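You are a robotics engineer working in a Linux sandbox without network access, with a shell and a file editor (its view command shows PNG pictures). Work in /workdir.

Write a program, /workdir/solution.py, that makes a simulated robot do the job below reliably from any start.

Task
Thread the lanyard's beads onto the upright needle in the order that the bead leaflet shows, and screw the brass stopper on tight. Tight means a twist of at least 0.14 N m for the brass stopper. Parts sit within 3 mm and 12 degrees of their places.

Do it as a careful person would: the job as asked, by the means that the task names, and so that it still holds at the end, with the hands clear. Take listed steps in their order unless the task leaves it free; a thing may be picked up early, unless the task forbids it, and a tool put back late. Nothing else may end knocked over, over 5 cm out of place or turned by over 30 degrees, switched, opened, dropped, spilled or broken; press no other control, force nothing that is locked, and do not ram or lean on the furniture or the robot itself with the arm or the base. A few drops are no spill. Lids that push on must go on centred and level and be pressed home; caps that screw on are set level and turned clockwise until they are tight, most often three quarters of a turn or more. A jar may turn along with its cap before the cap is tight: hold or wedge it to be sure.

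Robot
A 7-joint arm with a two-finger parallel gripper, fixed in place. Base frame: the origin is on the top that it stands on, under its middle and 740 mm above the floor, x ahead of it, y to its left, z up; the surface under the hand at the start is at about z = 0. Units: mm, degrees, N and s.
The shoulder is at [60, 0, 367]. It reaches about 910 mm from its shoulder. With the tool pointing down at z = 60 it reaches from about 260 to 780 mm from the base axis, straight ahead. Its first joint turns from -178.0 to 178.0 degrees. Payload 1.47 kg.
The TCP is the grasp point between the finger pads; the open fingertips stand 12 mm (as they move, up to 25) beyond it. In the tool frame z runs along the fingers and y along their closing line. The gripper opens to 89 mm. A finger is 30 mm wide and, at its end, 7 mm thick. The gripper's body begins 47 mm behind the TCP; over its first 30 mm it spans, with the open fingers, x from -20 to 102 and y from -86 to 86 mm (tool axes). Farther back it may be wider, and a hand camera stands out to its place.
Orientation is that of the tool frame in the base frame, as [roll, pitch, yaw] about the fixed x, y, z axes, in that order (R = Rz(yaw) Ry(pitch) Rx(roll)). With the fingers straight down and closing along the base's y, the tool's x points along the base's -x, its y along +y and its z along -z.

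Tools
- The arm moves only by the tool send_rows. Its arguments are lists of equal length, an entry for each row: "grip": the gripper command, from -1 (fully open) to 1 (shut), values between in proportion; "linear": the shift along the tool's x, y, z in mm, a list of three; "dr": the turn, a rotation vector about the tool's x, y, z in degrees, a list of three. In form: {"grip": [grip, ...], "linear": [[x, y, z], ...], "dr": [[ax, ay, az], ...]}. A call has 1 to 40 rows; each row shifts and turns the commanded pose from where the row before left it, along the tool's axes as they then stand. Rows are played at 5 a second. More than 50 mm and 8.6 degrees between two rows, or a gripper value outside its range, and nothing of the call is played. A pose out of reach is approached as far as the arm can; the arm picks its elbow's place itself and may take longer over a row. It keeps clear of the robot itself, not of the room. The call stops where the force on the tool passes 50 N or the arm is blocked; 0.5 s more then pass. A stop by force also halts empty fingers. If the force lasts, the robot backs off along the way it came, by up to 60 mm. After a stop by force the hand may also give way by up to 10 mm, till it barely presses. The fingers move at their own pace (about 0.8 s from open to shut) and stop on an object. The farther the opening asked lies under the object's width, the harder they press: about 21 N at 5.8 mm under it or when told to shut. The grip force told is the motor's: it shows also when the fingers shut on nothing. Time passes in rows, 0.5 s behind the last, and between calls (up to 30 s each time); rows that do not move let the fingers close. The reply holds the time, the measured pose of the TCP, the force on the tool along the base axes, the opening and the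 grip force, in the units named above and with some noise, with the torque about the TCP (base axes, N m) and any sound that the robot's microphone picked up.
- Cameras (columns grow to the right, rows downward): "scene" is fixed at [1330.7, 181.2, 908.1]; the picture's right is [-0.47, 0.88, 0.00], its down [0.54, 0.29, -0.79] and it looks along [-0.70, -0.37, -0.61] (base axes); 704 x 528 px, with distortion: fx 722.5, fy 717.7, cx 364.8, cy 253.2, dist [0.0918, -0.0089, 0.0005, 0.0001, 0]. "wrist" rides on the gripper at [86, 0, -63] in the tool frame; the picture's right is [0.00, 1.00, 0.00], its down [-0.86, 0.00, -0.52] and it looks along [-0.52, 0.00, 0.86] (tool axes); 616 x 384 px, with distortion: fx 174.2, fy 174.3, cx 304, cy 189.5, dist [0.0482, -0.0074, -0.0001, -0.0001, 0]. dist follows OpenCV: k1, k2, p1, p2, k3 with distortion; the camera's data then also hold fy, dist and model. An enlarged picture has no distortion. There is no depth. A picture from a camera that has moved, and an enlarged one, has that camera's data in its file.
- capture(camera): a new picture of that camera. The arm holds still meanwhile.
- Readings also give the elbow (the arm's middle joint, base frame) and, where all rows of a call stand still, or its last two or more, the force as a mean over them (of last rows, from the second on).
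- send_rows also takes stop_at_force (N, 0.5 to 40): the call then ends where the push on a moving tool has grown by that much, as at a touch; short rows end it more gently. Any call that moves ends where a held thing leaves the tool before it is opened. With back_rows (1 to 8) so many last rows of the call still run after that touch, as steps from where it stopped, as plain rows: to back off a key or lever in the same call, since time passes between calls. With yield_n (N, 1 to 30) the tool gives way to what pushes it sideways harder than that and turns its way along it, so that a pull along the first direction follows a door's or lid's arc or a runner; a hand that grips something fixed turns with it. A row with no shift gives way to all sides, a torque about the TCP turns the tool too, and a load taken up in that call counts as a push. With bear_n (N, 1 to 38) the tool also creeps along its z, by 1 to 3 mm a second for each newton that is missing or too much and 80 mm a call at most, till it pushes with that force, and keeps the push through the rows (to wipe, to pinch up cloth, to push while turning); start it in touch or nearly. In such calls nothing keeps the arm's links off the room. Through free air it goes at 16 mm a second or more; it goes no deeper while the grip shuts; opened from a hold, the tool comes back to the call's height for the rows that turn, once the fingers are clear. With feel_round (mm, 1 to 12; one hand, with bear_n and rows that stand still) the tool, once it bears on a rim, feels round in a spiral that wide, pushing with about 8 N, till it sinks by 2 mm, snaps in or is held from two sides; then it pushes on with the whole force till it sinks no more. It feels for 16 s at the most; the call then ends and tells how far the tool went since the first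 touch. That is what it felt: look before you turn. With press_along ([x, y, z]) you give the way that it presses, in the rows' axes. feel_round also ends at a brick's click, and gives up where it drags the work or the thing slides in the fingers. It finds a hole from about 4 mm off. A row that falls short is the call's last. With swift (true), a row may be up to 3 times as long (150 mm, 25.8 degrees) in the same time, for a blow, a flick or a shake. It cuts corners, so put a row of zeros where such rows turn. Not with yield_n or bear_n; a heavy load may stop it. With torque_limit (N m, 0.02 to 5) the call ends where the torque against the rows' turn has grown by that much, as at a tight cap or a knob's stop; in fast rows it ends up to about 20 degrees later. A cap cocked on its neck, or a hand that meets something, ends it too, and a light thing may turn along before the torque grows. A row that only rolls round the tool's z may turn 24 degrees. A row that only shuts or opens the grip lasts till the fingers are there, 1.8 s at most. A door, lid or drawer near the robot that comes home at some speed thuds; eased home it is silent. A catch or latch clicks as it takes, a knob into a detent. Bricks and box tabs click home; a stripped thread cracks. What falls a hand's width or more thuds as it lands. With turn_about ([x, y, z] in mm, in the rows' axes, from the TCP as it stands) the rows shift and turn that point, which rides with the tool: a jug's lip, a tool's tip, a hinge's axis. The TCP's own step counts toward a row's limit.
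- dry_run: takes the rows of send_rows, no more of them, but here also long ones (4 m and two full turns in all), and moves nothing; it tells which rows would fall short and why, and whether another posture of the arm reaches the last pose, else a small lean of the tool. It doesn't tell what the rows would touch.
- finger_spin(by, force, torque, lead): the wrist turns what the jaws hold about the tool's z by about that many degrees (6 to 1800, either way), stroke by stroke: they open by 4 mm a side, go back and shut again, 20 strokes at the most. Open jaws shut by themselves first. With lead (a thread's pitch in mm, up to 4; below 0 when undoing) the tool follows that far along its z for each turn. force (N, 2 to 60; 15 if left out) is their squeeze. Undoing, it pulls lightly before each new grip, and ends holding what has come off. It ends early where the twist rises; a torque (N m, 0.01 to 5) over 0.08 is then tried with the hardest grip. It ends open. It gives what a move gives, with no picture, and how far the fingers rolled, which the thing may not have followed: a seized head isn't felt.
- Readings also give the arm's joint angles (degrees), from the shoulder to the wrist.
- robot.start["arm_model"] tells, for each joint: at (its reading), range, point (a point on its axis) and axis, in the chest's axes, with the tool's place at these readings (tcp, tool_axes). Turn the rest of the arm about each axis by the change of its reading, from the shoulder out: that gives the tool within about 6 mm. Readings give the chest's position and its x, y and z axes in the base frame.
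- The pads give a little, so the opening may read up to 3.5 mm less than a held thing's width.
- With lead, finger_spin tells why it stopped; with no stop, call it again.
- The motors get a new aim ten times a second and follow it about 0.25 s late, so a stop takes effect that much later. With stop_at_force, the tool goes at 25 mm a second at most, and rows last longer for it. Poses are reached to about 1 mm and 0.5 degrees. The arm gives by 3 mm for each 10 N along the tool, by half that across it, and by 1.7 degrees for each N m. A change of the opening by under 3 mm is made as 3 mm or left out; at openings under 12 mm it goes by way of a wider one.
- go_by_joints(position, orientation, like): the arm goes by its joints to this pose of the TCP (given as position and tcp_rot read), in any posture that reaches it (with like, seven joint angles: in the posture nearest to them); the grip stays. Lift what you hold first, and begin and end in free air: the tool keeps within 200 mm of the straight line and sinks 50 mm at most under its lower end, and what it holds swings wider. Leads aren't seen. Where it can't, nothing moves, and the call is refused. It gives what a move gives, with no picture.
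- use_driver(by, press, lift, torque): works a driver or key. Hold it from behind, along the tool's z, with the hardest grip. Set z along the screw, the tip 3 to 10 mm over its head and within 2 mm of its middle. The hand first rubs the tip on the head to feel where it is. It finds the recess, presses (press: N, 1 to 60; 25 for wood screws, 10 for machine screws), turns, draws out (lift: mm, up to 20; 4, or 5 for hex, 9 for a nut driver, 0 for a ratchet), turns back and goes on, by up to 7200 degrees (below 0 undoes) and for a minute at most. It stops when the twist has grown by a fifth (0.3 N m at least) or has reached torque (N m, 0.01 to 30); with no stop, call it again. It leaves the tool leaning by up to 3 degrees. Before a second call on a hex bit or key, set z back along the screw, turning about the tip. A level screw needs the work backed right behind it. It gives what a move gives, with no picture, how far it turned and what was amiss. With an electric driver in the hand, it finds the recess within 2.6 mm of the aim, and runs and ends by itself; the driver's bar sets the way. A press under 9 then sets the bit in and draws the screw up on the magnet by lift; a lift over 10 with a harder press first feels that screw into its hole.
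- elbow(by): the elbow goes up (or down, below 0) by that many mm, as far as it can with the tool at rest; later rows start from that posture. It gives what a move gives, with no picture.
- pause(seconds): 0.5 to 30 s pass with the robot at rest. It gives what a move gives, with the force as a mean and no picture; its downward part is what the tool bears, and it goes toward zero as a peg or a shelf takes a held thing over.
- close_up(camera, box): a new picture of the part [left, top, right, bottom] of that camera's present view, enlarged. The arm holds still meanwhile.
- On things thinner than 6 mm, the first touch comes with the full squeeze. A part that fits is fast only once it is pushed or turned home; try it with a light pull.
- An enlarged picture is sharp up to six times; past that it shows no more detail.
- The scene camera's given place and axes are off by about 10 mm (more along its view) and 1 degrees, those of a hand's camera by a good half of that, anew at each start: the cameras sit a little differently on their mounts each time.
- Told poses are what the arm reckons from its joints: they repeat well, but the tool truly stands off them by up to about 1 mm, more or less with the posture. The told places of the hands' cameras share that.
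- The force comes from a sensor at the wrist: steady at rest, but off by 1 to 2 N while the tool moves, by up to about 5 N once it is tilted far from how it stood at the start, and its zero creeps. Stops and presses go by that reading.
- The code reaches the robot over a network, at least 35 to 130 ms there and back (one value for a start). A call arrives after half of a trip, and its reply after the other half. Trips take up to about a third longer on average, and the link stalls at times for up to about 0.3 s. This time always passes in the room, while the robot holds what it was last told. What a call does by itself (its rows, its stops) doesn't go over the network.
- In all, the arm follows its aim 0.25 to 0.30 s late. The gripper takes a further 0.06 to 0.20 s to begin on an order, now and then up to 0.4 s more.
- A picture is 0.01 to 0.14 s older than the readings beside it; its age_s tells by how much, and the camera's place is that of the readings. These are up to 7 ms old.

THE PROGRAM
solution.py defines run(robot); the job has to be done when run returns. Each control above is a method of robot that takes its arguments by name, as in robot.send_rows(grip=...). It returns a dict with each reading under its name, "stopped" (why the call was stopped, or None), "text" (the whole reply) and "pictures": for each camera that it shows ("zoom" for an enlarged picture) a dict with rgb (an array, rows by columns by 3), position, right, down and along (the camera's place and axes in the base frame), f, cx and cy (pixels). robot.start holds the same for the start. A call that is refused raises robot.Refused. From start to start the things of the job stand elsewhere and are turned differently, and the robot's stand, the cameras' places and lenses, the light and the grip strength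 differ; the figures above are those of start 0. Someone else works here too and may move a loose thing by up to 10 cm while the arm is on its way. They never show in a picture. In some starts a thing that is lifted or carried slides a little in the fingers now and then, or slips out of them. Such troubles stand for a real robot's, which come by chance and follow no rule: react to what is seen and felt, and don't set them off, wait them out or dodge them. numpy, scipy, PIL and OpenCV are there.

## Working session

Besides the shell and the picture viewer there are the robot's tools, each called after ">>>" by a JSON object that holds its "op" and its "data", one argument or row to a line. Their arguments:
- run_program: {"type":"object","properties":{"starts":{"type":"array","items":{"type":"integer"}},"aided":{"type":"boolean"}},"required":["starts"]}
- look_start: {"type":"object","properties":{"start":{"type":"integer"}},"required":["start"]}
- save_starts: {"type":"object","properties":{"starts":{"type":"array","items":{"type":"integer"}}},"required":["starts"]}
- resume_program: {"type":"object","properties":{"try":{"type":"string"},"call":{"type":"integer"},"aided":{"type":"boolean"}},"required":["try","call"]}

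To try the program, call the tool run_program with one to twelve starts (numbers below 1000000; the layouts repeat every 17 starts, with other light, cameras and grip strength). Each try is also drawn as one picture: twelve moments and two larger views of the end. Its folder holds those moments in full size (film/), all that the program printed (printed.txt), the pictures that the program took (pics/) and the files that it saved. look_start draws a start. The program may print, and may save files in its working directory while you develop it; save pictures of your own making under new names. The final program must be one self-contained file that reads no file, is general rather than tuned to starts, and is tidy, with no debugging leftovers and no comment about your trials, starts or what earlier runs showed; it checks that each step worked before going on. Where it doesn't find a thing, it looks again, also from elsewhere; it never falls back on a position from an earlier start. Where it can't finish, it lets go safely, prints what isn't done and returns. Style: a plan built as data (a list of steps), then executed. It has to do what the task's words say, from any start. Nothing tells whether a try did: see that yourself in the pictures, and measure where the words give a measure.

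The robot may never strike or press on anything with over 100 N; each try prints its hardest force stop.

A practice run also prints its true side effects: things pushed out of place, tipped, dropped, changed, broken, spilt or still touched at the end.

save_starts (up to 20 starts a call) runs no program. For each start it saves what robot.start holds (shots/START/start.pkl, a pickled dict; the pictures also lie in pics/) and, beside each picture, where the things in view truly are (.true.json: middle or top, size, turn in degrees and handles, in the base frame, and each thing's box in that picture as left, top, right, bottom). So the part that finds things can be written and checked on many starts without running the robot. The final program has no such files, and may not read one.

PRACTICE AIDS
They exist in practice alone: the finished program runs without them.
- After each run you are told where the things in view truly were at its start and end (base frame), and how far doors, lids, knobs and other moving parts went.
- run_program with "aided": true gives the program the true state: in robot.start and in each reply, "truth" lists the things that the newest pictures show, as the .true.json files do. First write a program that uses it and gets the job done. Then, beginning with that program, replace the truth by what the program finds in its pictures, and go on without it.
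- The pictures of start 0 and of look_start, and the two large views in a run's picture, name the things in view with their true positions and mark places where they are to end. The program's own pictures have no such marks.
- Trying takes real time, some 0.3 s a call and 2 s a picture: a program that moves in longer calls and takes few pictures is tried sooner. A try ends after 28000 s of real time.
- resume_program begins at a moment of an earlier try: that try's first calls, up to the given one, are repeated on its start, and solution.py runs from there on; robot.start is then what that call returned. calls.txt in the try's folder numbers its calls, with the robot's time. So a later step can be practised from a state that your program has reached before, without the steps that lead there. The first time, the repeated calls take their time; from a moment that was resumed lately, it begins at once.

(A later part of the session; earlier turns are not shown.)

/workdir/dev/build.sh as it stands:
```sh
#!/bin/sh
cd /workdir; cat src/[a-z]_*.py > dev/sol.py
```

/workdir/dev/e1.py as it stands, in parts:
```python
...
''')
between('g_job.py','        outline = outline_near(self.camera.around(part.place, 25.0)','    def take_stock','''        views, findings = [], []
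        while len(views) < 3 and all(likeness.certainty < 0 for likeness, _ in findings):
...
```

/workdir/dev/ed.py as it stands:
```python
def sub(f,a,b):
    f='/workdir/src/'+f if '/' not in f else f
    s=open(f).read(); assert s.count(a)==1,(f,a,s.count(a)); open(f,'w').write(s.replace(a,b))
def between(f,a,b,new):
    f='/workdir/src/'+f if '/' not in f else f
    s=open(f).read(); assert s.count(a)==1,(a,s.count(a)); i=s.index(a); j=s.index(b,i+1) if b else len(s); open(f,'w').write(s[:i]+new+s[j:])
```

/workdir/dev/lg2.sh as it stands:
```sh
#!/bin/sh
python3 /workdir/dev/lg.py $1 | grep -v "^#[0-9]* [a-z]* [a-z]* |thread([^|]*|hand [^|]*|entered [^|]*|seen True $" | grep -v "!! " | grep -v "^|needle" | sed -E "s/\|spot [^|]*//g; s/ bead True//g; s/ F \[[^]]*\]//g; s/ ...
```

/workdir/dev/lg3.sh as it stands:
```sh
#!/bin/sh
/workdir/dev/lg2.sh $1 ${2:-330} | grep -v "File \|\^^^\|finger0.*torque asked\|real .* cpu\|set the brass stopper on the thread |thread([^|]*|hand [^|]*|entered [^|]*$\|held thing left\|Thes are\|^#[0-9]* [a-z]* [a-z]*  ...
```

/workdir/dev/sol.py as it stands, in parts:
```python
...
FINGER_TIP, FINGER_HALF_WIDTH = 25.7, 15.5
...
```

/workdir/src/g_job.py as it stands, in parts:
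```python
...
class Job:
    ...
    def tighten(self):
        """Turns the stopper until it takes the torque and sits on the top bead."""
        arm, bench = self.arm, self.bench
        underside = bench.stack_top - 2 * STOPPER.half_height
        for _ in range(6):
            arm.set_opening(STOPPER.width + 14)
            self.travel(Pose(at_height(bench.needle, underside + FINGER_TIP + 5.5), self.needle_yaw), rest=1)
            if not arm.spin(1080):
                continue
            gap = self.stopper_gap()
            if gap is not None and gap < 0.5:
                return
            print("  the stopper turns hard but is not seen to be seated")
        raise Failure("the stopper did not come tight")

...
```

```bash
cd /workdir; grep -n "stopped in" runs/027_start182/log.txt | grep -v "changed by as much" | cut -c1-330; grep -n "finger0" -A3 runs/027_start182/log.txt | cut -c1-330; ls runs/027_start182; grep -n -i "force" runs/027_start182/calls.txt | head -5; cat runs/027_start182/printed.txt | head
```

```text
345:    #242 411.0 finger0 {'by': 360, 'force': 20, 'torque': 0.2, 'lead': 0.7} [414.3, -325.0, 192.5] [179.8, -0.2, 137.5] F [0.2, 0.0, -0.3] w 31.7 [8, 21, -52, 124, 24, 46, 163]  ['fingers rolled: 360.0']
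346-    #243 412.4 send_r3  [414.3, -324.9, 192.4] [179.8, -0.2, 137.5] F [0.5, 0.0, -0.1] w 35.5 [8, 21, -52, 124, 24, 46, 163]  
347-    #244 415.1 send_r10  [414.5, -324.5, 192.2] [-179.9, 0.0, -42.1] F [0.2, 0.0, -0.1] w 35.5 [-19, 14, -24, 125, 9, 42, -7]  
348-    #245 416.6 send_r4  [414.3, -325.3, 226.4] [180.0, 0.2, -42.8] F [0.4, 0.1, -0.2] w 35.5 [-18, 11, -25, 123, 6, 48, -4]  
--
354:    #249 480.6 finger0 {'by': 1080, 'force': 20, 'torque': 0.2, 'lead': 0.7} [414.6, -324.8, 194.5] [-179.6, -0.1, 136.9] F [0.4, -0.1, -0.1] w 31.7 [4, 19, -48, 124, 19, 45, 167]  ['fingers rolled: 1080.0']
355-    #250 482.0 send_r3  [414.7, -324.8, 194.5] [-179.6, -0.1, 136.9] F [0.4, -0.1, -0.1] w 35.5 [4, 19, -48, 124, 19, 45, 167]  
356-    #251 484.8 send_r10  [414.3, -324.3, 193.9] [179.6, 0.0, -42.8] F [0.2, 0.2, -0.6] w 35.5 [-21, 14, -21, 125, 7, 43, -4]  
357-    #252 486.0 send_r3  [414.7, -324.3, 194.3] [179.6, -0.1, -43.0] F [0.4, 0.1, 0.1] w 35.5 [-21, 14, -21, 125, 7, 43, -4]  
--
359:    #254 541.6 finger0 {'by': 1080, 'force': 20, 'torque': 0.2, 'lead': 0.7} [415.4, -325.5, 201.6] [179.8, -0.1, -140.7] F [-0.6, 0.2, 5.5] w 0.0 [-10, 15, -34, 124, 12, 45, 90] the force on the tool passed its limit at 50 N (the readings are from  ['fingers rolled: 860.0']
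360-    #255 543.2 send_r3  [414.8, -324.3, 199.9] [179.9, -0.1, -140.7] F [0.2, -0.1, 0.1] w 36.0 [-10, 15, -34, 124, 12, 44, 90]  
361-    #256 544.9 send_r5  [414.3, -324.7, 200.1] [179.8, 0.4, -42.4] F [0.6, -0.1, -0.1] w 36.0 [-22, 13, -21, 124, 7, 44, -5]  
362-    #257 546.1 send_r3  [414.0, -324.9, 200.1] [179.8, 0.3, -42.7] F [0.4, 0.1, -0.2] w 36.0 [-22, 13, -21, 124, 7, 44, -5]  
--
364:    #259 560.3 finger0 {'by': 1080, 'force': 20, 'torque': 0.2, 'lead': 0.7} [414.6, -325.0, 195.0] [179.9, 0.0, -60.8] F [0.6, 0.2, -0.2] w 33.6 [-20, 14, -23, 124, 8, 43, 13] the twist at the wrist rose to the torque asked for ['fingers rolled: 17.0']
365-    #260 562.0 send_r3  [414.6, -325.0, 194.9] [179.9, 0.0, -60.8] F [0.6, 0.2, 0.1] w 37.7 [-20, 14, -23, 124, 8, 43, 13]  
366-    #261 562.9 send_r1  [414.3, -325.3, 194.8] [179.9, 0.0, -42.5] F [0.6, -0.1, -0.1] w 37.7 [-22, 14, -21, 124, 7, 43, -5]  
367-    #262 564.4 send_r4  [415.2, -324.2, 226.0] [179.9, 0.0, -42.7] F [0.2, 0.0, -0.1] w 37.7 [-21, 10, -22, 123, 5, 48, -3]  
calls.txt
film
film.png
log.txt
pics
printed.txt
save.pkl
solution.py
```

```bash
cd /workdir; sed -n 338,372p runs/027_start182/log.txt | cut -c1-250; grep -E "^ *25[0-9] " runs/027_start182/calls.txt; for d in runs/02[5-7]_*; do grep finger0 $d/log.txt | sed 's/.*lead.: 0.7} //' | awk -v d=${d##*start} '{gsub(/[\],]/,"",$3); s=s" "$3"/"$NF} END{print d":"s}' | tr -d "']"; done | paste - - -
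```

```text
    #237 387.3 send_r23  [414.8, -324.8, 226.2] [-179.7, -0.3, -42.9] F [0.3, 0.0, -0.6] w 21.1 [-16, 10, -28, 123, 7, 47, -5]  
    #238 pic
  >> hand [-0.1 -0.3] stopper [ 415.31 -324.85  208.55] tilt 0 brg 0 mis 0.10 sc 0.10 ('TRUE', 'brass', array([-0.69,  0.15, -0.45]), 0, -28.0)
    #239 388.8 send_r3  [413.9, -324.6, 203.1] [179.9, 0.4, -42.4] F [0.3, 0.1, -0.3] w 21.1 [-16, 13, -27, 124, 8, 45, -6]  
    #240 390.6 send_r6 {'stop_at_force': 4.5} [413.8, -324.5, 195.0] [179.9, 0.4, -42.4] F [0.4, -0.1, -0.5] w 21.1 [-17, 14, -27, 124, 9, 44, -7]  
  >> entered 4.9 [-0.6  0.5] F [ 0. -0.]
    #241 392.2 send_r5 {'stop_at_force': 3.0} [414.0, -324.4, 192.2] [179.9, 0.4, -42.5] F [0.4, 0.4, 0.0] w 20.9 [-17, 15, -26, 124, 9, 43, -7] stopped in row 5: the force on the tool changed by as much as was aske 
    #242 411.0 finger0 {'by': 360, 'force': 20, 'torque': 0.2, 'lead': 0.7} [414.3, -325.0, 192.5] [179.8, -0.2, 137.5] F [0.2, 0.0, -0.3] w 31.7 [8, 21, -52, 124, 24, 46, 163]  ['fingers rolled: 360.0']
    #243 412.4 send_r3  [414.3, -324.9, 192.4] [179.8, -0.2, 137.5] F [0.5, 0.0, -0.1] w 35.5 [8, 21, -52, 124, 24, 46, 163]  
    #244 415.1 send_r10  [414.5, -324.5, 192.2] [-179.9, 0.0, -42.1] F [0.2, 0.0, -0.1] w 35.5 [-19, 14, -24, 125, 9, 42, -7]  
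    #245 416.6 send_r4  [414.3, -325.3, 226.4] [180.0, 0.2, -42.8] F [0.4, 0.1, -0.2] w 35.5 [-18, 11, -25, 123, 6, 48, -4]  
    #246 pic
  >> seen True
screw the brass stopper tight
    #247 418.0 send_r3  [414.3, -325.3, 226.3] [180.0, 0.2, -42.8] F [0.3, 0.0, -0.1] w 35.5 [-18, 11, -25, 123, 6, 48, -4]  
    #248 419.0 send_r2  [415.4, -324.3, 194.8] [180.0, 0.2, -42.8] F [0.2, 0.2, -0.1] w 35.5 [-19, 14, -24, 124, 8, 43, -6]  
    #249 480.6 finger0 {'by': 1080, 'force': 20, 'torque': 0.2, 'lead': 0.7} [414.6, -324.8, 194.5] [-179.6, -0.1, 136.9] F [0.4, -0.1, -0.1] w 31.7 [4, 19, -48, 124, 19, 45, 167]  ['fingers rolled: 1080.0']
    #250 482.0 send_r3  [414.7, -324.8, 194.5] [-179.6, -0.1, 136.9] F [0.4, -0.1, -0.1] w 35.5 [4, 19, -48, 124, 19, 45, 167]  
    #251 484.8 send_r10  [414.3, -324.3, 193.9] [179.6, 0.0, -42.8] F [0.2, 0.2, -0.6] w 35.5 [-21, 14, -21, 125, 7, 43, -4]  
    #252 486.0 send_r3  [414.7, -324.3, 194.3] [179.6, -0.1, -43.0] F [0.4, 0.1, 0.1] w 35.5 [-21, 14, -21, 125, 7, 43, -4]  
    #253 487.5 send_r4  [415.0, -325.0, 195.2] [-179.9, -0.1, -42.5] F [0.3, -0.1, 0.1] w 35.5 [-22, 14, -21, 125, 7, 43, -5]  
    #254 541.6 finger0 {'by': 1080, 'force': 20, 'torque': 0.2, 'lead': 0.7} [415.4, -325.5, 201.6] [179.8, -0.1, -140.7] F [-0.6, 0.2, 5.5] w 0.0 [-10, 15, -34, 124, 12, 45, 90] the force on the tool passed its limit at 50 N (the readings are from  
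    #255 543.2 send_r3  [414.8, -324.3, 199.9] [179.9, -0.1, -140.7] F [0.2, -0.1, 0.1] w 36.0 [-10, 15, -34, 124, 12, 44, 90]  
    #256 544.9 send_r5  [414.3, -324.7, 200.1] [179.8, 0.4, -42.4] F [0.6, -0.1, -0.1] w 36.0 [-22, 13, -21, 124, 7, 44, -5]  
    #257 546.1 send_r3  [414.0, -324.9, 200.1] [179.8, 0.3, -42.7] F [0.4, 0.1, -0.2] w 36.0 [-22, 13, -21, 124, 7, 44, -5]  
    #258 547.6 send_r4  [415.3, -324.0, 194.8] [-180.0, 0.1, -42.6] F [0.7, 0.0, -0.1] w 36.0 [-22, 14, -21, 124, 7, 43, -5]  
    #259 560.3 finger0 {'by': 1080, 'force': 20, 'torque': 0.2, 'lead': 0.7} [414.6, -325.0, 195.0] [179.9, 0.0, -60.8] F [0.6, 0.2, -0.2] w 33.6 [-20, 14, -23, 124, 8, 43, 13] the twist at the wrist rose to the torque asked for ['fingers rolled: 17.
    #260 562.0 send_r3  [414.6, -325.0, 194.9] [179.9, 0.0, -60.8] F [0.6, 0.2, 0.1] w 37.7 [-20, 14, -23, 124, 8, 43, 13]  
    #261 562.9 send_r1  [414.3, -325.3, 194.8] [179.9, 0.0, -42.5] F [0.6, -0.1, -0.1] w 37.7 [-22, 14, -21, 124, 7, 43, -5]  
    #262 564.4 send_r4  [415.2, -324.2, 226.0] [179.9, 0.0, -42.7] F [0.2, 0.0, -0.1] w 37.7 [-21, 10, -22, 123, 5, 48, -3]  
    #263 pic
  >> gap -1.270374833039483
take the hand clear
    #264 565.8 send_r3  [415.2, -324.3, 225.9] [179.9, 0.0, -42.7] F [0.2, 0.2, -0.1] w 40.3 [-21, 10, -22, 123, 5, 48, -3]  
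    #265 566.9 send_r2  [415.0, -324.0, 300.3] [179.9, 0.0, -42.7] F [0.4, -0.1, -0.7] w 40.3 [-20, 4, -22, 117, 2, 59, -1]  
250 482.0 s send_rows
251 484.8 s send_rows
252 486.0 s send_rows
253 487.5 s send_rows
254 541.6 s finger_spin
255 543.2 s send_rows
256 544.9 s send_rows
257 546.1 s send_rows
258 547.6 s send_rows
259 560.3 s finger_spin
150: 194.8/360.0 192.5/1080.0 193.1/875.0	156:	159: 192.1/360.0 193.7/1080.0 201.8/720.0 194.7/139.0
160: 192.8/360.0 194.1/1030.0 194.0/961.0	161: 192.0/360.0 193.5/1080.0 194.5/850.0	162: 193.1/360.0 193.6/1080.0 194.6/867.0
163: 192.8/360.0 191.3/1080.0 192.3/866.0	164: 192.4/360.0 193.0/1060.0 194.1/946.0	165: 192.1/360.0 193.8/1080.0 194.4/866.0
166: 192.6/360.0 192.7/1050.0 193.8/883.0	167: 191.9/360.0 194.2/1080.0 192.7/868.0	168: 192.5/360.0 192.5/1060.0 193.1/913.0
139: 192.6/360.0 192.7/1080.0 193.2/857.0	150: 192.3/360.0 192.8/1060.0 193.9/913.0	156: 192.8/360.0 192.7/1080.0 193.1/856.0
169: 192.7/360.0 193.4/1040.0 193.8/968.0	170: 192.6/360.0 195.6/1080.0 194.9/865.0	171: 193.4/360.0 192.4/1080.0 193.0/841.0
172: 194.6/360.0 192.6/1080.0 192.8/857.0	173: 191.5/360.0 195.2/1080.0 193.9/855.0	174: 193.2/360.0 192.2/1080.0 193.7/857.0
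175: 193.0/360.0 192.6/1060.0 194.0/906.0	176: 192.3/360.0 194.9/1070.0 193.7/841.0	177: 192.9/360.0 193.9/1070.0 193.0/948.0 195.4/1.0
175: 193.3/360.0 194.1/1060.0 194.3/882.0	176: 192.3/360.0 193.4/1070.0 193.9/893.0	178: 193.0/360.0 193.1/1060.0 194.1/906.0
179: 194.2/360.0 193.4/1070.0 193.9/847.0	180: 192.7/360.0 193.2/1080.0 192.8/856.0	181: 193.2/360.0 191.9/1060.0 192.6/905.0
182: 192.5/360.0 194.5/1080.0 201.6/860.0 195.0/17.0	183: 193.0/360.0 193.1/1070.0 194.0/847.0	184: 193.1/360.0 194.9/1060.0 194.1/884.0
185: 192.7/360.0 193.2/1080.0 193.1/846.0	193: 192.5/360.0 193.9/1070.0 195.1/892.0	196: 193.0/360.0 194.4/1080.0 192.8/860.0
```

```bash
cd /workdir; python3 - <<'E'
import glob,re,numpy as np
R=[]
for d in sorted(glob.glob('runs/02[1-7]_*')):
    try: L=[l for l in open(d+'/log.txt') if re.match(r'\s+#\d+ [\d.]+ ',l)]
    except Exception: continue
    z=lambda l: float(re.search(r'\[[-\d.]+, [-\d.]+, ([-\d.]+)\]',l).group(1))
    for i,l in enumerate(L):
        if 'finger0' in l and "'by': 1080" in l:
            R.append((z(L[i-1]),z(l),float(re.search(r'rolled: ([-\d.]+)',l).group(1)),'torque asked' in l,'limit' in l,float(re.search(r' w ([\d.]+)',l).group(1)),int(d.split('start')[1])))
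R=np.array(R); np.set_printoptions(precision=1,suppress=True,linewidth=200)
a=R[(R[:,2]>1000)&(R[:,3]==0)]; print('plain',len(a),'start',a[:,0].mean(),a[:,0].std(),a[:,0].min(),a[:,0].max(),'end-start',(a[:,1]-a[:,0]).mean(),(a[:,1]-a[:,0]).std())
a=R[R[:,3]==1]; print('tight',len(a),'start',a[:,0].mean(),a[:,0].std(),'end-start',(a[:,1]-a[:,0]).mean(),(a[:,1]-a[:,0]).std())
print(R[(R[:,1]>197)|(R[:,4]==1)|(R[:,5]<25)])
print(np.sort(a[:,0])[::-1][:20])
E
grep -n -B2 -A1 "finger0" runs/025_start159/log.txt | cut -c1-300 | sed -n 9,16p
```

```text
plain 52 start 194.97307692307692 0.39473232635224514 194.0 195.7 end-start -1.5557692307692337 0.995840090178689
tight 52 start 195.1346153846154 0.46113764647237787 end-start -1.33653846153846 0.9042695407713695
[[195.7 201.8 720.    0.    0.    0.  159. ]
 [195.2 201.6 860.    0.    1.    0.  182. ]]
[195.9 195.8 195.8 195.7 195.7 195.6 195.6 195.6 195.6 195.6 195.6 195.6 195.5 195.5 195.5 195.5 195.4 195.4 195.3 195.3]
377-    #261 508.0 send_r3  [614.0, -226.3, 193.6] [179.9, 0.5, 157.2] F [0.3, 0.0, 0.1] w 35.5 [9, 40, -40, 94, 29, 57, 163]  
--
379-    #263 511.8 send_r3  [613.9, -226.3, 193.5] [-179.9, -0.4, -22.2] F [0.5, 0.2, 0.2] w 35.5 [-17, 33, -7, 95, 5, 52, -3]  
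380-    #264 513.3 send_r4  [614.2, -226.5, 195.7] [179.9, -0.1, -22.2] F [0.2, 0.2, 0.1] w 35.5 [-17, 33, -7, 94, 4, 53, -3]  
381:    #265 565.2 finger0 {'by': 1080, 'force': 20, 'torque': 0.2, 'lead': 0.7} [615.4, -226.2, 201.8] [179.1, -0.4, -22.9] F [0.1, 0.1, 1.4] w 0.0 [-16, 32, -7, 94, 4, 54, -1] the grip shut on nothing ['fingers rolled: 720.0']
382-    #266 566.9 send_r3  [615.4, -226.2, 201.8] [179.1, -0.4, -22.9] F [0.2, 0.1, 0.2] w 35.8 [-16, 32, -7, 94, 4, 54, -1]  
--
384-    #268 568.9 send_r3  [615.4, -226.2, 201.7] [179.1, -0.4, -22.2] F [0.2, -0.1, 0.3] w 35.8 [-16, 32, -7, 94, 4, 53, -2]  
```

```bash
cd /workdir/dev; python3 - <<'E'
from ed import *
sub('g_job.py','underside + FINGER_TIP + 5.5','underside + FINGER_TIP + 3.0')
E
sh build.sh; cat ../solution.py
```

```text
import sys; sys.path.insert(0,'/workdir/dev')
from spy import run
```

>>> {"op": "run_program", "data": {
  "starts": [182,159,186,187,188,189,190,191,192,194],
  "aided": true
}}

```text
start 182: the program ran to its end; ended at 552 s after 262 calls; force stops 0; side effects: none; picture: runs/028_start182/film.png
truly, at the start (base frame, mm): disc bead middle [300.0, -273.0, 5.0], turned -81.0 degrees; round bead middle [405.0, -167.0, 9.0], turned -125.0 degrees; barrel bead middle [492.0, -236.0, 10.0], turned -60.0 degrees; hex bead middle [580.0, -450.0, 8.0], turned 141.0 degrees; round bead middle [674.0, -346.0, 9.0], turned 141.0 degrees; hex bead middle [450.0, -372.0, 8.0], turned 92.0 degrees; barrel bead middle [372.0, -280.0, 10.0], turned -141.0 degrees; round bead middle [241.0, -358.0, 9.0], turned -64.0 degrees; disc bead middle [558.0, -314.0, 5.0], turned -167.0 degrees; brass stopper middle [168.0, -261.0, 8.0], turned -53.0 degrees; bead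 leaflet middle [324.0, -552.0, 133.0], turned 171.0 degrees
truly, at the end (base frame, mm): disc bead middle [415.0, -325.0, 25.0], turned -76.0 degrees; round bead middle [415.0, -326.0, 39.0], turned -149.0 degrees; barrel bead middle [415.0, -325.0, 58.0], turned -86.0 degrees; hex bead middle [415.0, -324.0, 75.0], turned -173.0 degrees; round bead middle [415.0, -325.0, 91.0], turned 122.0 degrees; hex bead middle [415.0, -325.0, 108.0], turned 123.0 degrees; barrel bead middle [415.0, -325.0, 125.0], turned -103.0 degrees; round bead middle [416.0, -325.0, 144.0], turned -44.0 degrees; disc bead middle [415.0, -325.0, 157.0], turned -179.0 degrees; brass stopper middle [415.0, -325.0, 170.0], turned -170.0 degrees; bead leaflet middle [324.0, -552.0, 133.0], turned 171.0 degrees

start 159: the program ran to its end; ended at 569 s after 261 calls; force stops 0; side effects: none; picture: runs/028_start159/film.png
truly, at the start (base frame, mm): disc bead middle [586.0, -349.0, 5.0], turned -74.0 degrees; round bead middle [630.0, -274.0, 9.0], turned 177.0 degrees; barrel bead middle [401.0, -278.0, 10.0], turned -123.0 degrees; hex bead middle [687.0, -274.0, 8.0], turned 50.0 degrees; round bead middle [755.0, -180.0, 9.0], turned 164.0 degrees; hex bead middle [583.0, -133.0, 8.0], turned 58.0 degrees; barrel bead middle [664.0, -78.0, 10.0], turned -159.0 degrees; round bead middle [667.0, -14.0, 9.0], turned 42.0 degrees; disc bead middle [733.0, -348.0, 5.0], turned 61.0 degrees; brass stopper middle [665.0, -180.0, 8.0], turned 23.0 degrees; blue cord plug middle [250.0, -99.0, 7.0], turned -180.0 degrees; orange cord plug middle [193.0, -99.0, 7.0], turned -180.0 degrees; blue strand middle [255.0, -225.0, 4.0]
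truly, at the end (base frame, mm): disc bead middle [614.0, -225.0, 25.0], turned -144.0 degrees; round bead middle [615.0, -226.0, 39.0], turned -125.0 degrees; hex bead middle [615.0, -226.0, 75.0], turned 48.0 degrees; round bead middle [615.0, -225.0, 91.0], turned 156.0 degrees; hex bead middle [614.0, -225.0, 108.0], turned 61.0 degrees; barrel bead middle [616.0, -225.0, 125.0], turned -168.0 degrees; round bead middle [614.0, -225.0, 144.0], turned 20.0 degrees; disc bead middle [615.0, -226.0, 157.0], turned 82.0 degrees; brass stopper middle [615.0, -225.0, 170.0], turned -38.0 degrees; bead leaflet middle [604.0, -491.0, 133.0], turned 178.0 degrees

start 186: the program ran to its end; ended at 534 s after 233 calls; force stops 0; side effects: none; picture: runs/028_start186/film.png
truly, at the start (base frame, mm): disc bead middle [645.0, -324.0, 5.0], turned -105.0 degrees; round bead middle [478.0, -328.0, 9.0], turned -135.0 degrees; barrel bead middle [443.0, -391.0, 10.0], turned -138.0 degrees; hex bead middle [510.0, -216.0, 8.0], turned -134.0 degrees; round bead middle [526.0, -404.0, 9.0], turned -63.0 degrees; hex bead middle [70.0, -300.0, 8.0], turned -8.0 degrees; barrel bead middle [360.0, -209.0, 10.0], turned 160.0 degrees; round bead middle [251.0, -286.0, 9.0], turned -80.0 degrees; disc bead middle [548.0, -310.0, 5.0], turned 78.0 degrees; brass stopper middle [165.0, -205.0, 8.0], turned 158.0 degrees
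truly, at the end (base frame, mm): disc bead middle [365.0, -276.0, 157.0], turned -137.0 degrees; round bead middle [365.0, -275.0, 39.0], turned -170.0 degrees; hex bead middle [365.0, -274.0, 75.0], turned -171.0 degrees; round bead middle [365.0, -275.0, 91.0], turned -168.0 degrees; hex bead middle [364.0, -275.0, 108.0], turned 61.0 degrees; barrel bead middle [365.0, -275.0, 125.0], turned 156.0 degrees; round bead middle [366.0, -275.0, 144.0], turned -82.0 degrees; disc bead middle [365.0, -276.0, 25.0], turned 50.0 degrees; brass stopper middle [365.0, -275.0, 170.0], turned 48.0 degrees; bead leaflet middle [368.0, -543.0, 133.0], turned 179.0 degrees

start 187: the program ran to its end; ended at 481 s after 212 calls; force stops 0; side effects: none; picture: runs/028_start187/film.png
truly, at the start (base frame, mm): disc bead middle [644.0, -385.0, 5.0], turned 147.0 degrees; round bead middle [423.0, -307.0, 9.0], turned -36.0 degrees; barrel bead middle [567.0, -204.0, 10.0], turned 36.0 degrees; hex bead middle [394.0, -427.0, 8.0], turned 11.0 degrees; round bead middle [469.0, -384.0, 9.0], turned 34.0 degrees; hex bead middle [550.0, -397.0, 8.0], turned -41.0 degrees; barrel bead middle [601.0, -275.0, 10.0], turned 102.0 degrees; round bead middle [300.0, -257.0, 9.0], turned 50.0 degrees; disc bead middle [390.0, -379.0, 5.0], turned 57.0 degrees; brass stopper middle [631.0, -139.0, 8.0], turned -57.0 degrees
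truly, at the end (base frame, mm): disc bead middle [515.0, -325.0, 157.0], turned 146.0 degrees; round bead middle [515.0, -325.0, 39.0], turned -27.0 degrees; barrel bead middle [516.0, -325.0, 58.0], turned 21.0 degrees; hex bead middle [516.0, -325.0, 75.0], turned 0.0 degrees; round bead middle [515.0, -326.0, 91.0], turned 86.0 degrees; hex bead middle [516.0, -325.0, 108.0], turned 2.0 degrees; barrel bead middle [515.0, -325.0, 125.0], turned 88.0 degrees; round bead middle [515.0, -326.0, 144.0], turned 65.0 degrees; disc bead middle [515.0, -325.0, 25.0], turned 50.0 degrees; brass stopper middle [515.0, -325.0, 170.0], turned 139.0 degrees; bead leaflet middle [513.0, -591.0, 133.0], turned -180.0 degrees

start 188: the program ran to its end; ended at 517 s after 238 calls; force stops 0; side effects: none; picture: runs/028_start188/film.png
truly, at the start (base frame, mm): disc bead middle [253.0, -739.0, 5.0], turned -127.0 degrees; round bead middle [-16.0, -563.0, 9.0], turned 158.0 degrees; barrel bead middle [398.0, -513.0, 10.0], turned -60.0 degrees; hex bead middle [275.0, -627.0, 8.0], turned -23.0 degrees; round bead middle [151.0, -467.0, 9.0], turned -84.0 degrees; hex bead middle [97.0, -575.0, 8.0], turned -8.0 degrees; barrel bead middle [179.0, -684.0, 10.0], turned -75.0 degrees; round bead middle [172.0, -373.0, 9.0], turned 11.0 degrees; disc bead middle [201.0, -502.0, 5.0], turned 180.0 degrees; brass stopper middle [17.0, -439.0, 8.0], turned -157.0 degrees
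truly, at the end (base frame, mm): disc bead middle [170.0, -559.0, 157.0], turned -133.0 degrees; round bead middle [171.0, -559.0, 39.0], turned 163.0 degrees; hex bead middle [170.0, -559.0, 75.0], turned -43.0 degrees; round bead middle [169.0, -558.0, 91.0], turned -71.0 degrees; hex bead middle [169.0, -559.0, 108.0], turned 70.0 degrees; barrel bead middle [170.0, -559.0, 125.0], turned -69.0 degrees; round bead middle [170.0, -559.0, 144.0], turned 2.0 degrees; disc bead middle [170.0, -558.0, 25.0], turned -104.0 degrees; brass stopper middle [170.0, -559.0, 170.0], turned 70.0 degrees; bead leaflet middle [32.0, -803.0, 133.0], turned 136.0 degrees

start 189: the program ran to its end; ended at 566 s after 267 calls; force stops 0; side effects: none; picture: runs/028_start189/film.png
truly, at the start (base frame, mm): disc bead middle [647.0, -221.0, 5.0], turned 15.0 degrees; round bead middle [362.0, -334.0, 9.0], turned 30.0 degrees; barrel bead middle [725.0, -187.0, 10.0], turned 27.0 degrees; hex bead middle [408.0, -339.0, 8.0], turned 102.0 degrees; round bead middle [514.0, -225.0, 9.0], turned 155.0 degrees; hex bead middle [650.0, -167.0, 8.0], turned 152.0 degrees; barrel bead middle [491.0, -409.0, 10.0], turned -81.0 degrees; round bead middle [732.0, -313.0, 9.0], turned -29.0 degrees; disc bead middle [542.0, -281.0, 5.0], turned 29.0 degrees; brass stopper middle [676.0, -424.0, 8.0], turned 74.0 degrees
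truly, at the end (base frame, mm): disc bead middle [616.0, -325.0, 157.0], turned 3.0 degrees; round bead middle [615.0, -325.0, 39.0], turned 33.0 degrees; barrel bead middle [615.0, -325.0, 58.0], turned 11.0 degrees; hex bead middle [616.0, -325.0, 75.0], turned 120.0 degrees; round bead middle [615.0, -325.0, 91.0], turned 155.0 degrees; hex bead middle [615.0, -325.0, 108.0], turned 118.0 degrees; barrel bead middle [615.0, -324.0, 125.0], turned -62.0 degrees; round bead middle [615.0, -325.0, 144.0], turned 4.0 degrees; disc bead middle [615.0, -324.0, 25.0], turned 58.0 degrees; brass stopper middle [615.0, -325.0, 170.0], turned -62.0 degrees; bead leaflet middle [588.0, -597.0, 133.0], turned 179.0 degrees

start 190: the program ran to its end; ended at 627 s after 286 calls; force stops 0; side effects: none; picture: runs/028_start190/film.png
truly, at the start (base frame, mm): disc bead middle [660.0, -429.0, 5.0], turned -107.0 degrees; round bead middle [359.0, -195.0, 9.0], turned -29.0 degrees; barrel bead middle [571.0, -202.0, 10.0], turned -118.0 degrees; hex bead middle [764.0, -307.0, 8.0], turned -143.0 degrees; round bead middle [426.0, -421.0, 9.0], turned 52.0 degrees; hex bead middle [549.0, -370.0, 8.0], turned 94.0 degrees; barrel bead middle [500.0, -226.0, 10.0], turned 89.0 degrees; round bead middle [536.0, -460.0, 9.0], turned -57.0 degrees; disc bead middle [666.0, -118.0, 5.0], turned -34.0 degrees; brass stopper middle [811.0, -356.0, 8.0], turned 9.0 degrees
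truly, at the end (base frame, mm): disc bead middle [565.0, -325.0, 25.0], turned -130.0 degrees; round bead middle [565.0, -324.0, 39.0], turned -15.0 degrees; barrel bead middle [565.0, -324.0, 58.0], turned -150.0 degrees; hex bead middle [565.0, -325.0, 75.0], turned -112.0 degrees; round bead middle [565.0, -326.0, 91.0], turned 72.0 degrees; hex bead middle [566.0, -325.0, 108.0], turned 177.0 degrees; barrel bead middle [564.0, -325.0, 125.0], turned 87.0 degrees; round bead middle [565.0, -324.0, 144.0], turned -157.0 degrees; disc bead middle [565.0, -325.0, 157.0], turned -55.0 degrees; brass stopper middle [565.0, -325.0, 170.0], turned -112.0 degrees; bead leaflet middle [572.0, -593.0, 133.0], turned -178.0 degrees

start 191: the program ran to its end; ended at 699 s after 324 calls; force stops 0; side effects: none; picture: runs/028_start191/film.png
truly, at the start (base frame, mm): disc bead middle [393.0, -736.0, 5.0], turned 94.0 degrees; round bead middle [141.0, -478.0, 9.0], turned 125.0 degrees; barrel bead middle [240.0, -515.0, 10.0], turned 100.0 degrees; hex bead middle [354.0, -496.0, 8.0], turned 92.0 degrees; round bead middle [197.0, -682.0, 9.0], turned -12.0 degrees; hex bead middle [84.0, -538.0, 8.0], turned 48.0 degrees; barrel bead middle [103.0, -604.0, 10.0], turned -39.0 degrees; round bead middle [205.0, -606.0, 9.0], turned 171.0 degrees; disc bead middle [276.0, -742.0, 5.0], turned 113.0 degrees; brass stopper middle [127.0, -365.0, 8.0], turned -43.0 degrees; blue cord plug middle [106.0, -247.0, 7.0], turned 135.0 degrees; blue strand middle [21.0, -340.0, 4.0]; orange cord plug middle [66.0, -207.0, 7.0], turned 135.0 degrees; orange strand middle [-19.0, -299.0, 4.0]
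truly, at the end (base frame, mm): disc bead middle [276.0, -594.0, 157.0], turned 99.0 degrees; round bead middle [276.0, -593.0, 39.0], turned 146.0 degrees; barrel bead middle [276.0, -593.0, 58.0], turned 86.0 degrees; hex bead middle [276.0, -594.0, 75.0], turned 77.0 degrees; round bead middle [276.0, -594.0, 91.0], turned -99.0 degrees; hex bead middle [276.0, -594.0, 108.0], turned 75.0 degrees; barrel bead middle [276.0, -594.0, 125.0], turned -128.0 degrees; round bead middle [276.0, -594.0, 144.0], turned 54.0 degrees; disc bead middle [276.0, -595.0, 25.0], turned 115.0 degrees; brass stopper middle [276.0, -594.0, 170.0], turned -178.0 degrees; bead leaflet middle [66.0, -756.0, 133.0], turned 138.0 degrees

start 192: the program ran to its end; ended at 551 s after 253 calls; force stops 0; side effects: none; picture: runs/028_start192/film.png
truly, at the start (base frame, mm): disc bead middle [670.0, -247.0, 5.0], turned -31.0 degrees; round bead middle [509.0, -369.0, 9.0], turned 73.0 degrees; barrel bead middle [669.0, -201.0, 10.0], turned -36.0 degrees; hex bead middle [433.0, -210.0, 8.0], turned -75.0 degrees; round bead middle [585.0, -381.0, 9.0], turned 113.0 degrees; hex bead middle [562.0, -236.0, 8.0], turned -47.0 degrees; barrel bead middle [779.0, -92.0, 10.0], turned -113.0 degrees; round bead middle [722.0, -233.0, 9.0], turned -48.0 degrees; disc bead middle [738.0, -289.0, 5.0], turned -55.0 degrees; brass stopper middle [455.0, -293.0, 8.0], turned 132.0 degrees
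truly, at the end (base frame, mm): disc bead middle [615.0, -325.0, 25.0], turned -119.0 degrees; round bead middle [615.0, -325.0, 39.0], turned 78.0 degrees; hex bead middle [615.0, -325.0, 75.0], turned -54.0 degrees; round bead middle [615.0, -325.0, 91.0], turned -15.0 degrees; hex bead middle [616.0, -325.0, 108.0], turned -60.0 degrees; barrel bead middle [615.0, -326.0, 125.0], turned -134.0 degrees; round bead middle [615.0, -326.0, 144.0], turned -62.0 degrees; disc bead middle [614.0, -325.0, 157.0], turned -64.0 degrees; brass stopper middle [615.0, -325.0, 170.0], turned -6.0 degrees; bead leaflet middle [624.0, -581.0, 133.0], turned -177.0 degrees

start 194: the program ran to its end; ended at 526 s after 238 calls; force stops 0; side effects: none; picture: runs/028_start194/film.png
truly, at the start (base frame, mm): disc bead middle [339.0, 633.0, 5.0], turned 158.0 degrees; round bead middle [341.0, 323.0, 9.0], turned 142.0 degrees; barrel bead middle [282.0, 363.0, 10.0], turned 118.0 degrees; hex bead middle [234.0, 389.0, 8.0], turned 58.0 degrees; round bead middle [391.0, 358.0, 9.0], turned -156.0 degrees; hex bead middle [324.0, 419.0, 8.0], turned -127.0 degrees; barrel bead middle [156.0, 555.0, 10.0], turned 161.0 degrees; round bead middle [289.0, 597.0, 9.0], turned -66.0 degrees; disc bead middle [163.0, 500.0, 5.0], turned 106.0 degrees; brass stopper middle [253.0, 211.0, 8.0], turned -3.0 degrees; bead leaflet middle [540.0, 467.0, 133.0], turned -87.0 degrees
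truly, at the end (base frame, mm): disc bead middle [275.0, 465.0, 157.0], turned 159.0 degrees; round bead middle [275.0, 465.0, 39.0], turned 90.0 degrees; hex bead middle [275.0, 466.0, 75.0], turned 90.0 degrees; round bead middle [275.0, 465.0, 91.0], turned -140.0 degrees; hex bead middle [274.0, 465.0, 108.0], turned -27.0 degrees; barrel bead middle [275.0, 465.0, 125.0], turned 139.0 degrees; round bead middle [275.0, 465.0, 144.0], turned -70.0 degrees; disc bead middle [275.0, 465.0, 25.0], turned 113.0 degrees; brass stopper middle [275.0, 465.0, 170.0], turned -129.0 degrees; bead leaflet middle [540.0, 467.0, 133.0], turned -87.0 degrees
```

```bash
cd /workdir; cp dev/sol.py dev/sol_ok4.py; dev/lg3.sh 028 200; for d in runs/028_*; do grep finger0 $d/log.txt | sed 's/.*lead.: 0.7} //' | awk -v d=${d##*start} '{gsub(/[\],]/,"",$3); s=s" "$3"/"$NF} END{print d":"s}' | tr -d "']"; done | paste - - -; grep -h "finger0.*1080" runs/028_*/log.txt | grep -c "torque asked"; grep -h ">> gap" runs/028_*/log.txt | cut -c1-16 | tr '\n' ' '
```

```text
== 159
== 182
#40 black disc |thread(0,0,0,40) |hand [0.1 -0.3] mis 0.04  OK 
#91 yellow hex |thread(-25,0,0,36) |hand [-1.2 -0.5] mis 0.05  OK 
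#157 orange barrel |shift(-41,0,7.0,34) |ex 406,-200 |thread(0,0,0,34) |hand [-0.1 -0.1] mis 0.06  OK 
#210 black disc |thread(0,0,0,40) |hand [-1. -0.2] mis 0.04  OK 
== 186
#95  yellow hex: it is no longer there |ex 569,-244 |thread(44,0,0,36)  OK 
#134 green hex |thread(-10,0,0,36) |hand [-0.9 -0.4] mis 0.06  OK 
== 187
== 188
== 189
#126 green hex |thread(18,0,0,36) |hand [-0.6 0.6] mis 0.07  OK 
#162 blue round |shift(0,10,-8.5,37) |ex 702,-148 |thread(0,0,0,37) 
#180  blue round: it is no longer there |ex 653,-168 |thread(-40,0,0,37)  OK 
#219 set the brass stopper on the thread |shift(0,10,-5.0,38) 
#228  brass stopper: it slipped out of the fingers |ex 512,-422 |thread(0,0,0,38) |hand [0. 0.2] mis 0.14 |entered 5.9 [-0.7 0. ] p1 
== 190
#233 set the brass stopper on the thread |shift(-20,54,-10.0,38) |ex 667,-256 |thread(0,0,0,38) |hand [-0.2 -0.2] mis 0.12 |entered 4.9 [-0.7 0.3] p1 
== 191
#99  blue barrel: it slipped out of the fingers |seen False |seen False |seen False 
#113  blue barrel: it is not on the needle |ex 231,-468 |ex 257,-515 |erect(159,-8,-5.5,40) |ex 172,-501 |thread(0,0,0,34)  OK 
#218 blue round |thread(120,0,0,37) |hand [-2.6 -0.4] mis 0.09 |hand [-2.2 -0.6] mis 0.11 
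#229  blue round: it has shifted in the fingers |ex 137,-573 |thread(0,0,0,37)  OK 
== 192
#90 yellow hex |thread(-15,0,0,36) |hand [-0.5 0.4] mis 0.07  OK 
== 194
#39 black disc |thread(0,0,0,40) |hand [-2.2 -0.4] mis 0.07 |hand [-2.3 -0.5] mis 0.09 
#50  black disc: it has shifted in the fingers |ex 375,245 |thread(0,0,0,40)  OK 
#79  orange round: it is no longer there |ex 274,304 |thread(40,0,0,37)  OK 
159: 192.2/360.0 192.4/1080.0 192.2/849.0	182: 192.7/360.0 192.4/1080.0 193.4/867.0	186: 192.8/360.0 190.9/1040.0 191.6/917.0
187: 192.4/360.0 189.4/1080.0 190.4/865.0	188: 192.2/360.0 189.6/1080.0 190.9/868.0	189: 192.1/360.0 190.1/1080.0 191.5/856.0
190: 192.4/360.0 190.7/1080.0 192.3/854.0	191: 192.5/360.0 190.1/1080.0 191.5/855.0	192: 191.9/360.0 191.8/1080.0 192.1/856.0
194: 193.4/360.0 192.4/1060.0 191.8/883.0		
10
  >> gap -1.7517   >> gap -1.8707   >> gap -1.6943   >> gap -1.6255   >> gap -1.9845   >> gap -1.2091   >> gap -1.8516   >> gap -2.0354   >> gap -2.1024   >> gap -1.8419 
```

```bash
cd /workdir; cp dev/sol.py solution.py; grep -n "#" solution.py | cut -c1-150; grep -n "open(\|import \|print(" solution.py | cut -c1-160; wc -l solution.py
```

```text
19:# The arm and its hand.
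31:# The needle, its block and the leaflet.
53:# ---------------------------------------------------------------- geometry
152:# ---------------------------------------------------------------- the arm
273:# ---------------------------------------------------------------- pictures
602:# ---------------------------------------------------------------- the parts' shapes and poses
899:# ---------------------------------------------------------------- the leaflet
1030:# ---------------------------------------------------------------- room for the hand
1158:# ---------------------------------------------------------------- grasps
1296:# ---------------------------------------------------------------- the job
1298:# Where to look down from: outward and to the left of a place, and the hand's spin.
1300:# Rounds of looks at the needle's tip: pairs of a spin and a step aside, the last look's spin, how far to search.
1304:# How far beside the needle's tip to aim at each try, along the tool's x and y.
1325:    # ------------------------------------------------------------ moving about
1385:    # ------------------------------------------------------------ getting to know the table
1539:    # ------------------------------------------------------------ finding a part
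1605:    # ------------------------------------------------------------ handling a part
1875:# ---------------------------------------------------------------- the plan
5:from copy import copy
6:from dataclasses import dataclass, replace
7:from functools import cached_property
8:from itertools import chain, product
10:import cv2
11:import numpy as np
12:from scipy.ndimage import gaussian_filter1d, maximum_filter1d
13:from scipy.optimize import least_squares, linear_sum_assignment
14:from scipy.spatial.transform import Rotation
1804:                print(f"  {item}: {mishap}")
1832:            print("  the stopper turns hard but is not seen to be seated")
1847:                    print(f"  {mishap}")
1898:    print(step.text)
1902:        print(f"  {mishap}")
1912:            print(f"Stopped: {error}. Not done: " + "; ".join(left.text for left in plan[index:]))
1921:        print("No bead is threaded and the stopper is not on.")
1926:        print("The beads are threaded and the stopper is tight.")
1926 solution.py
```

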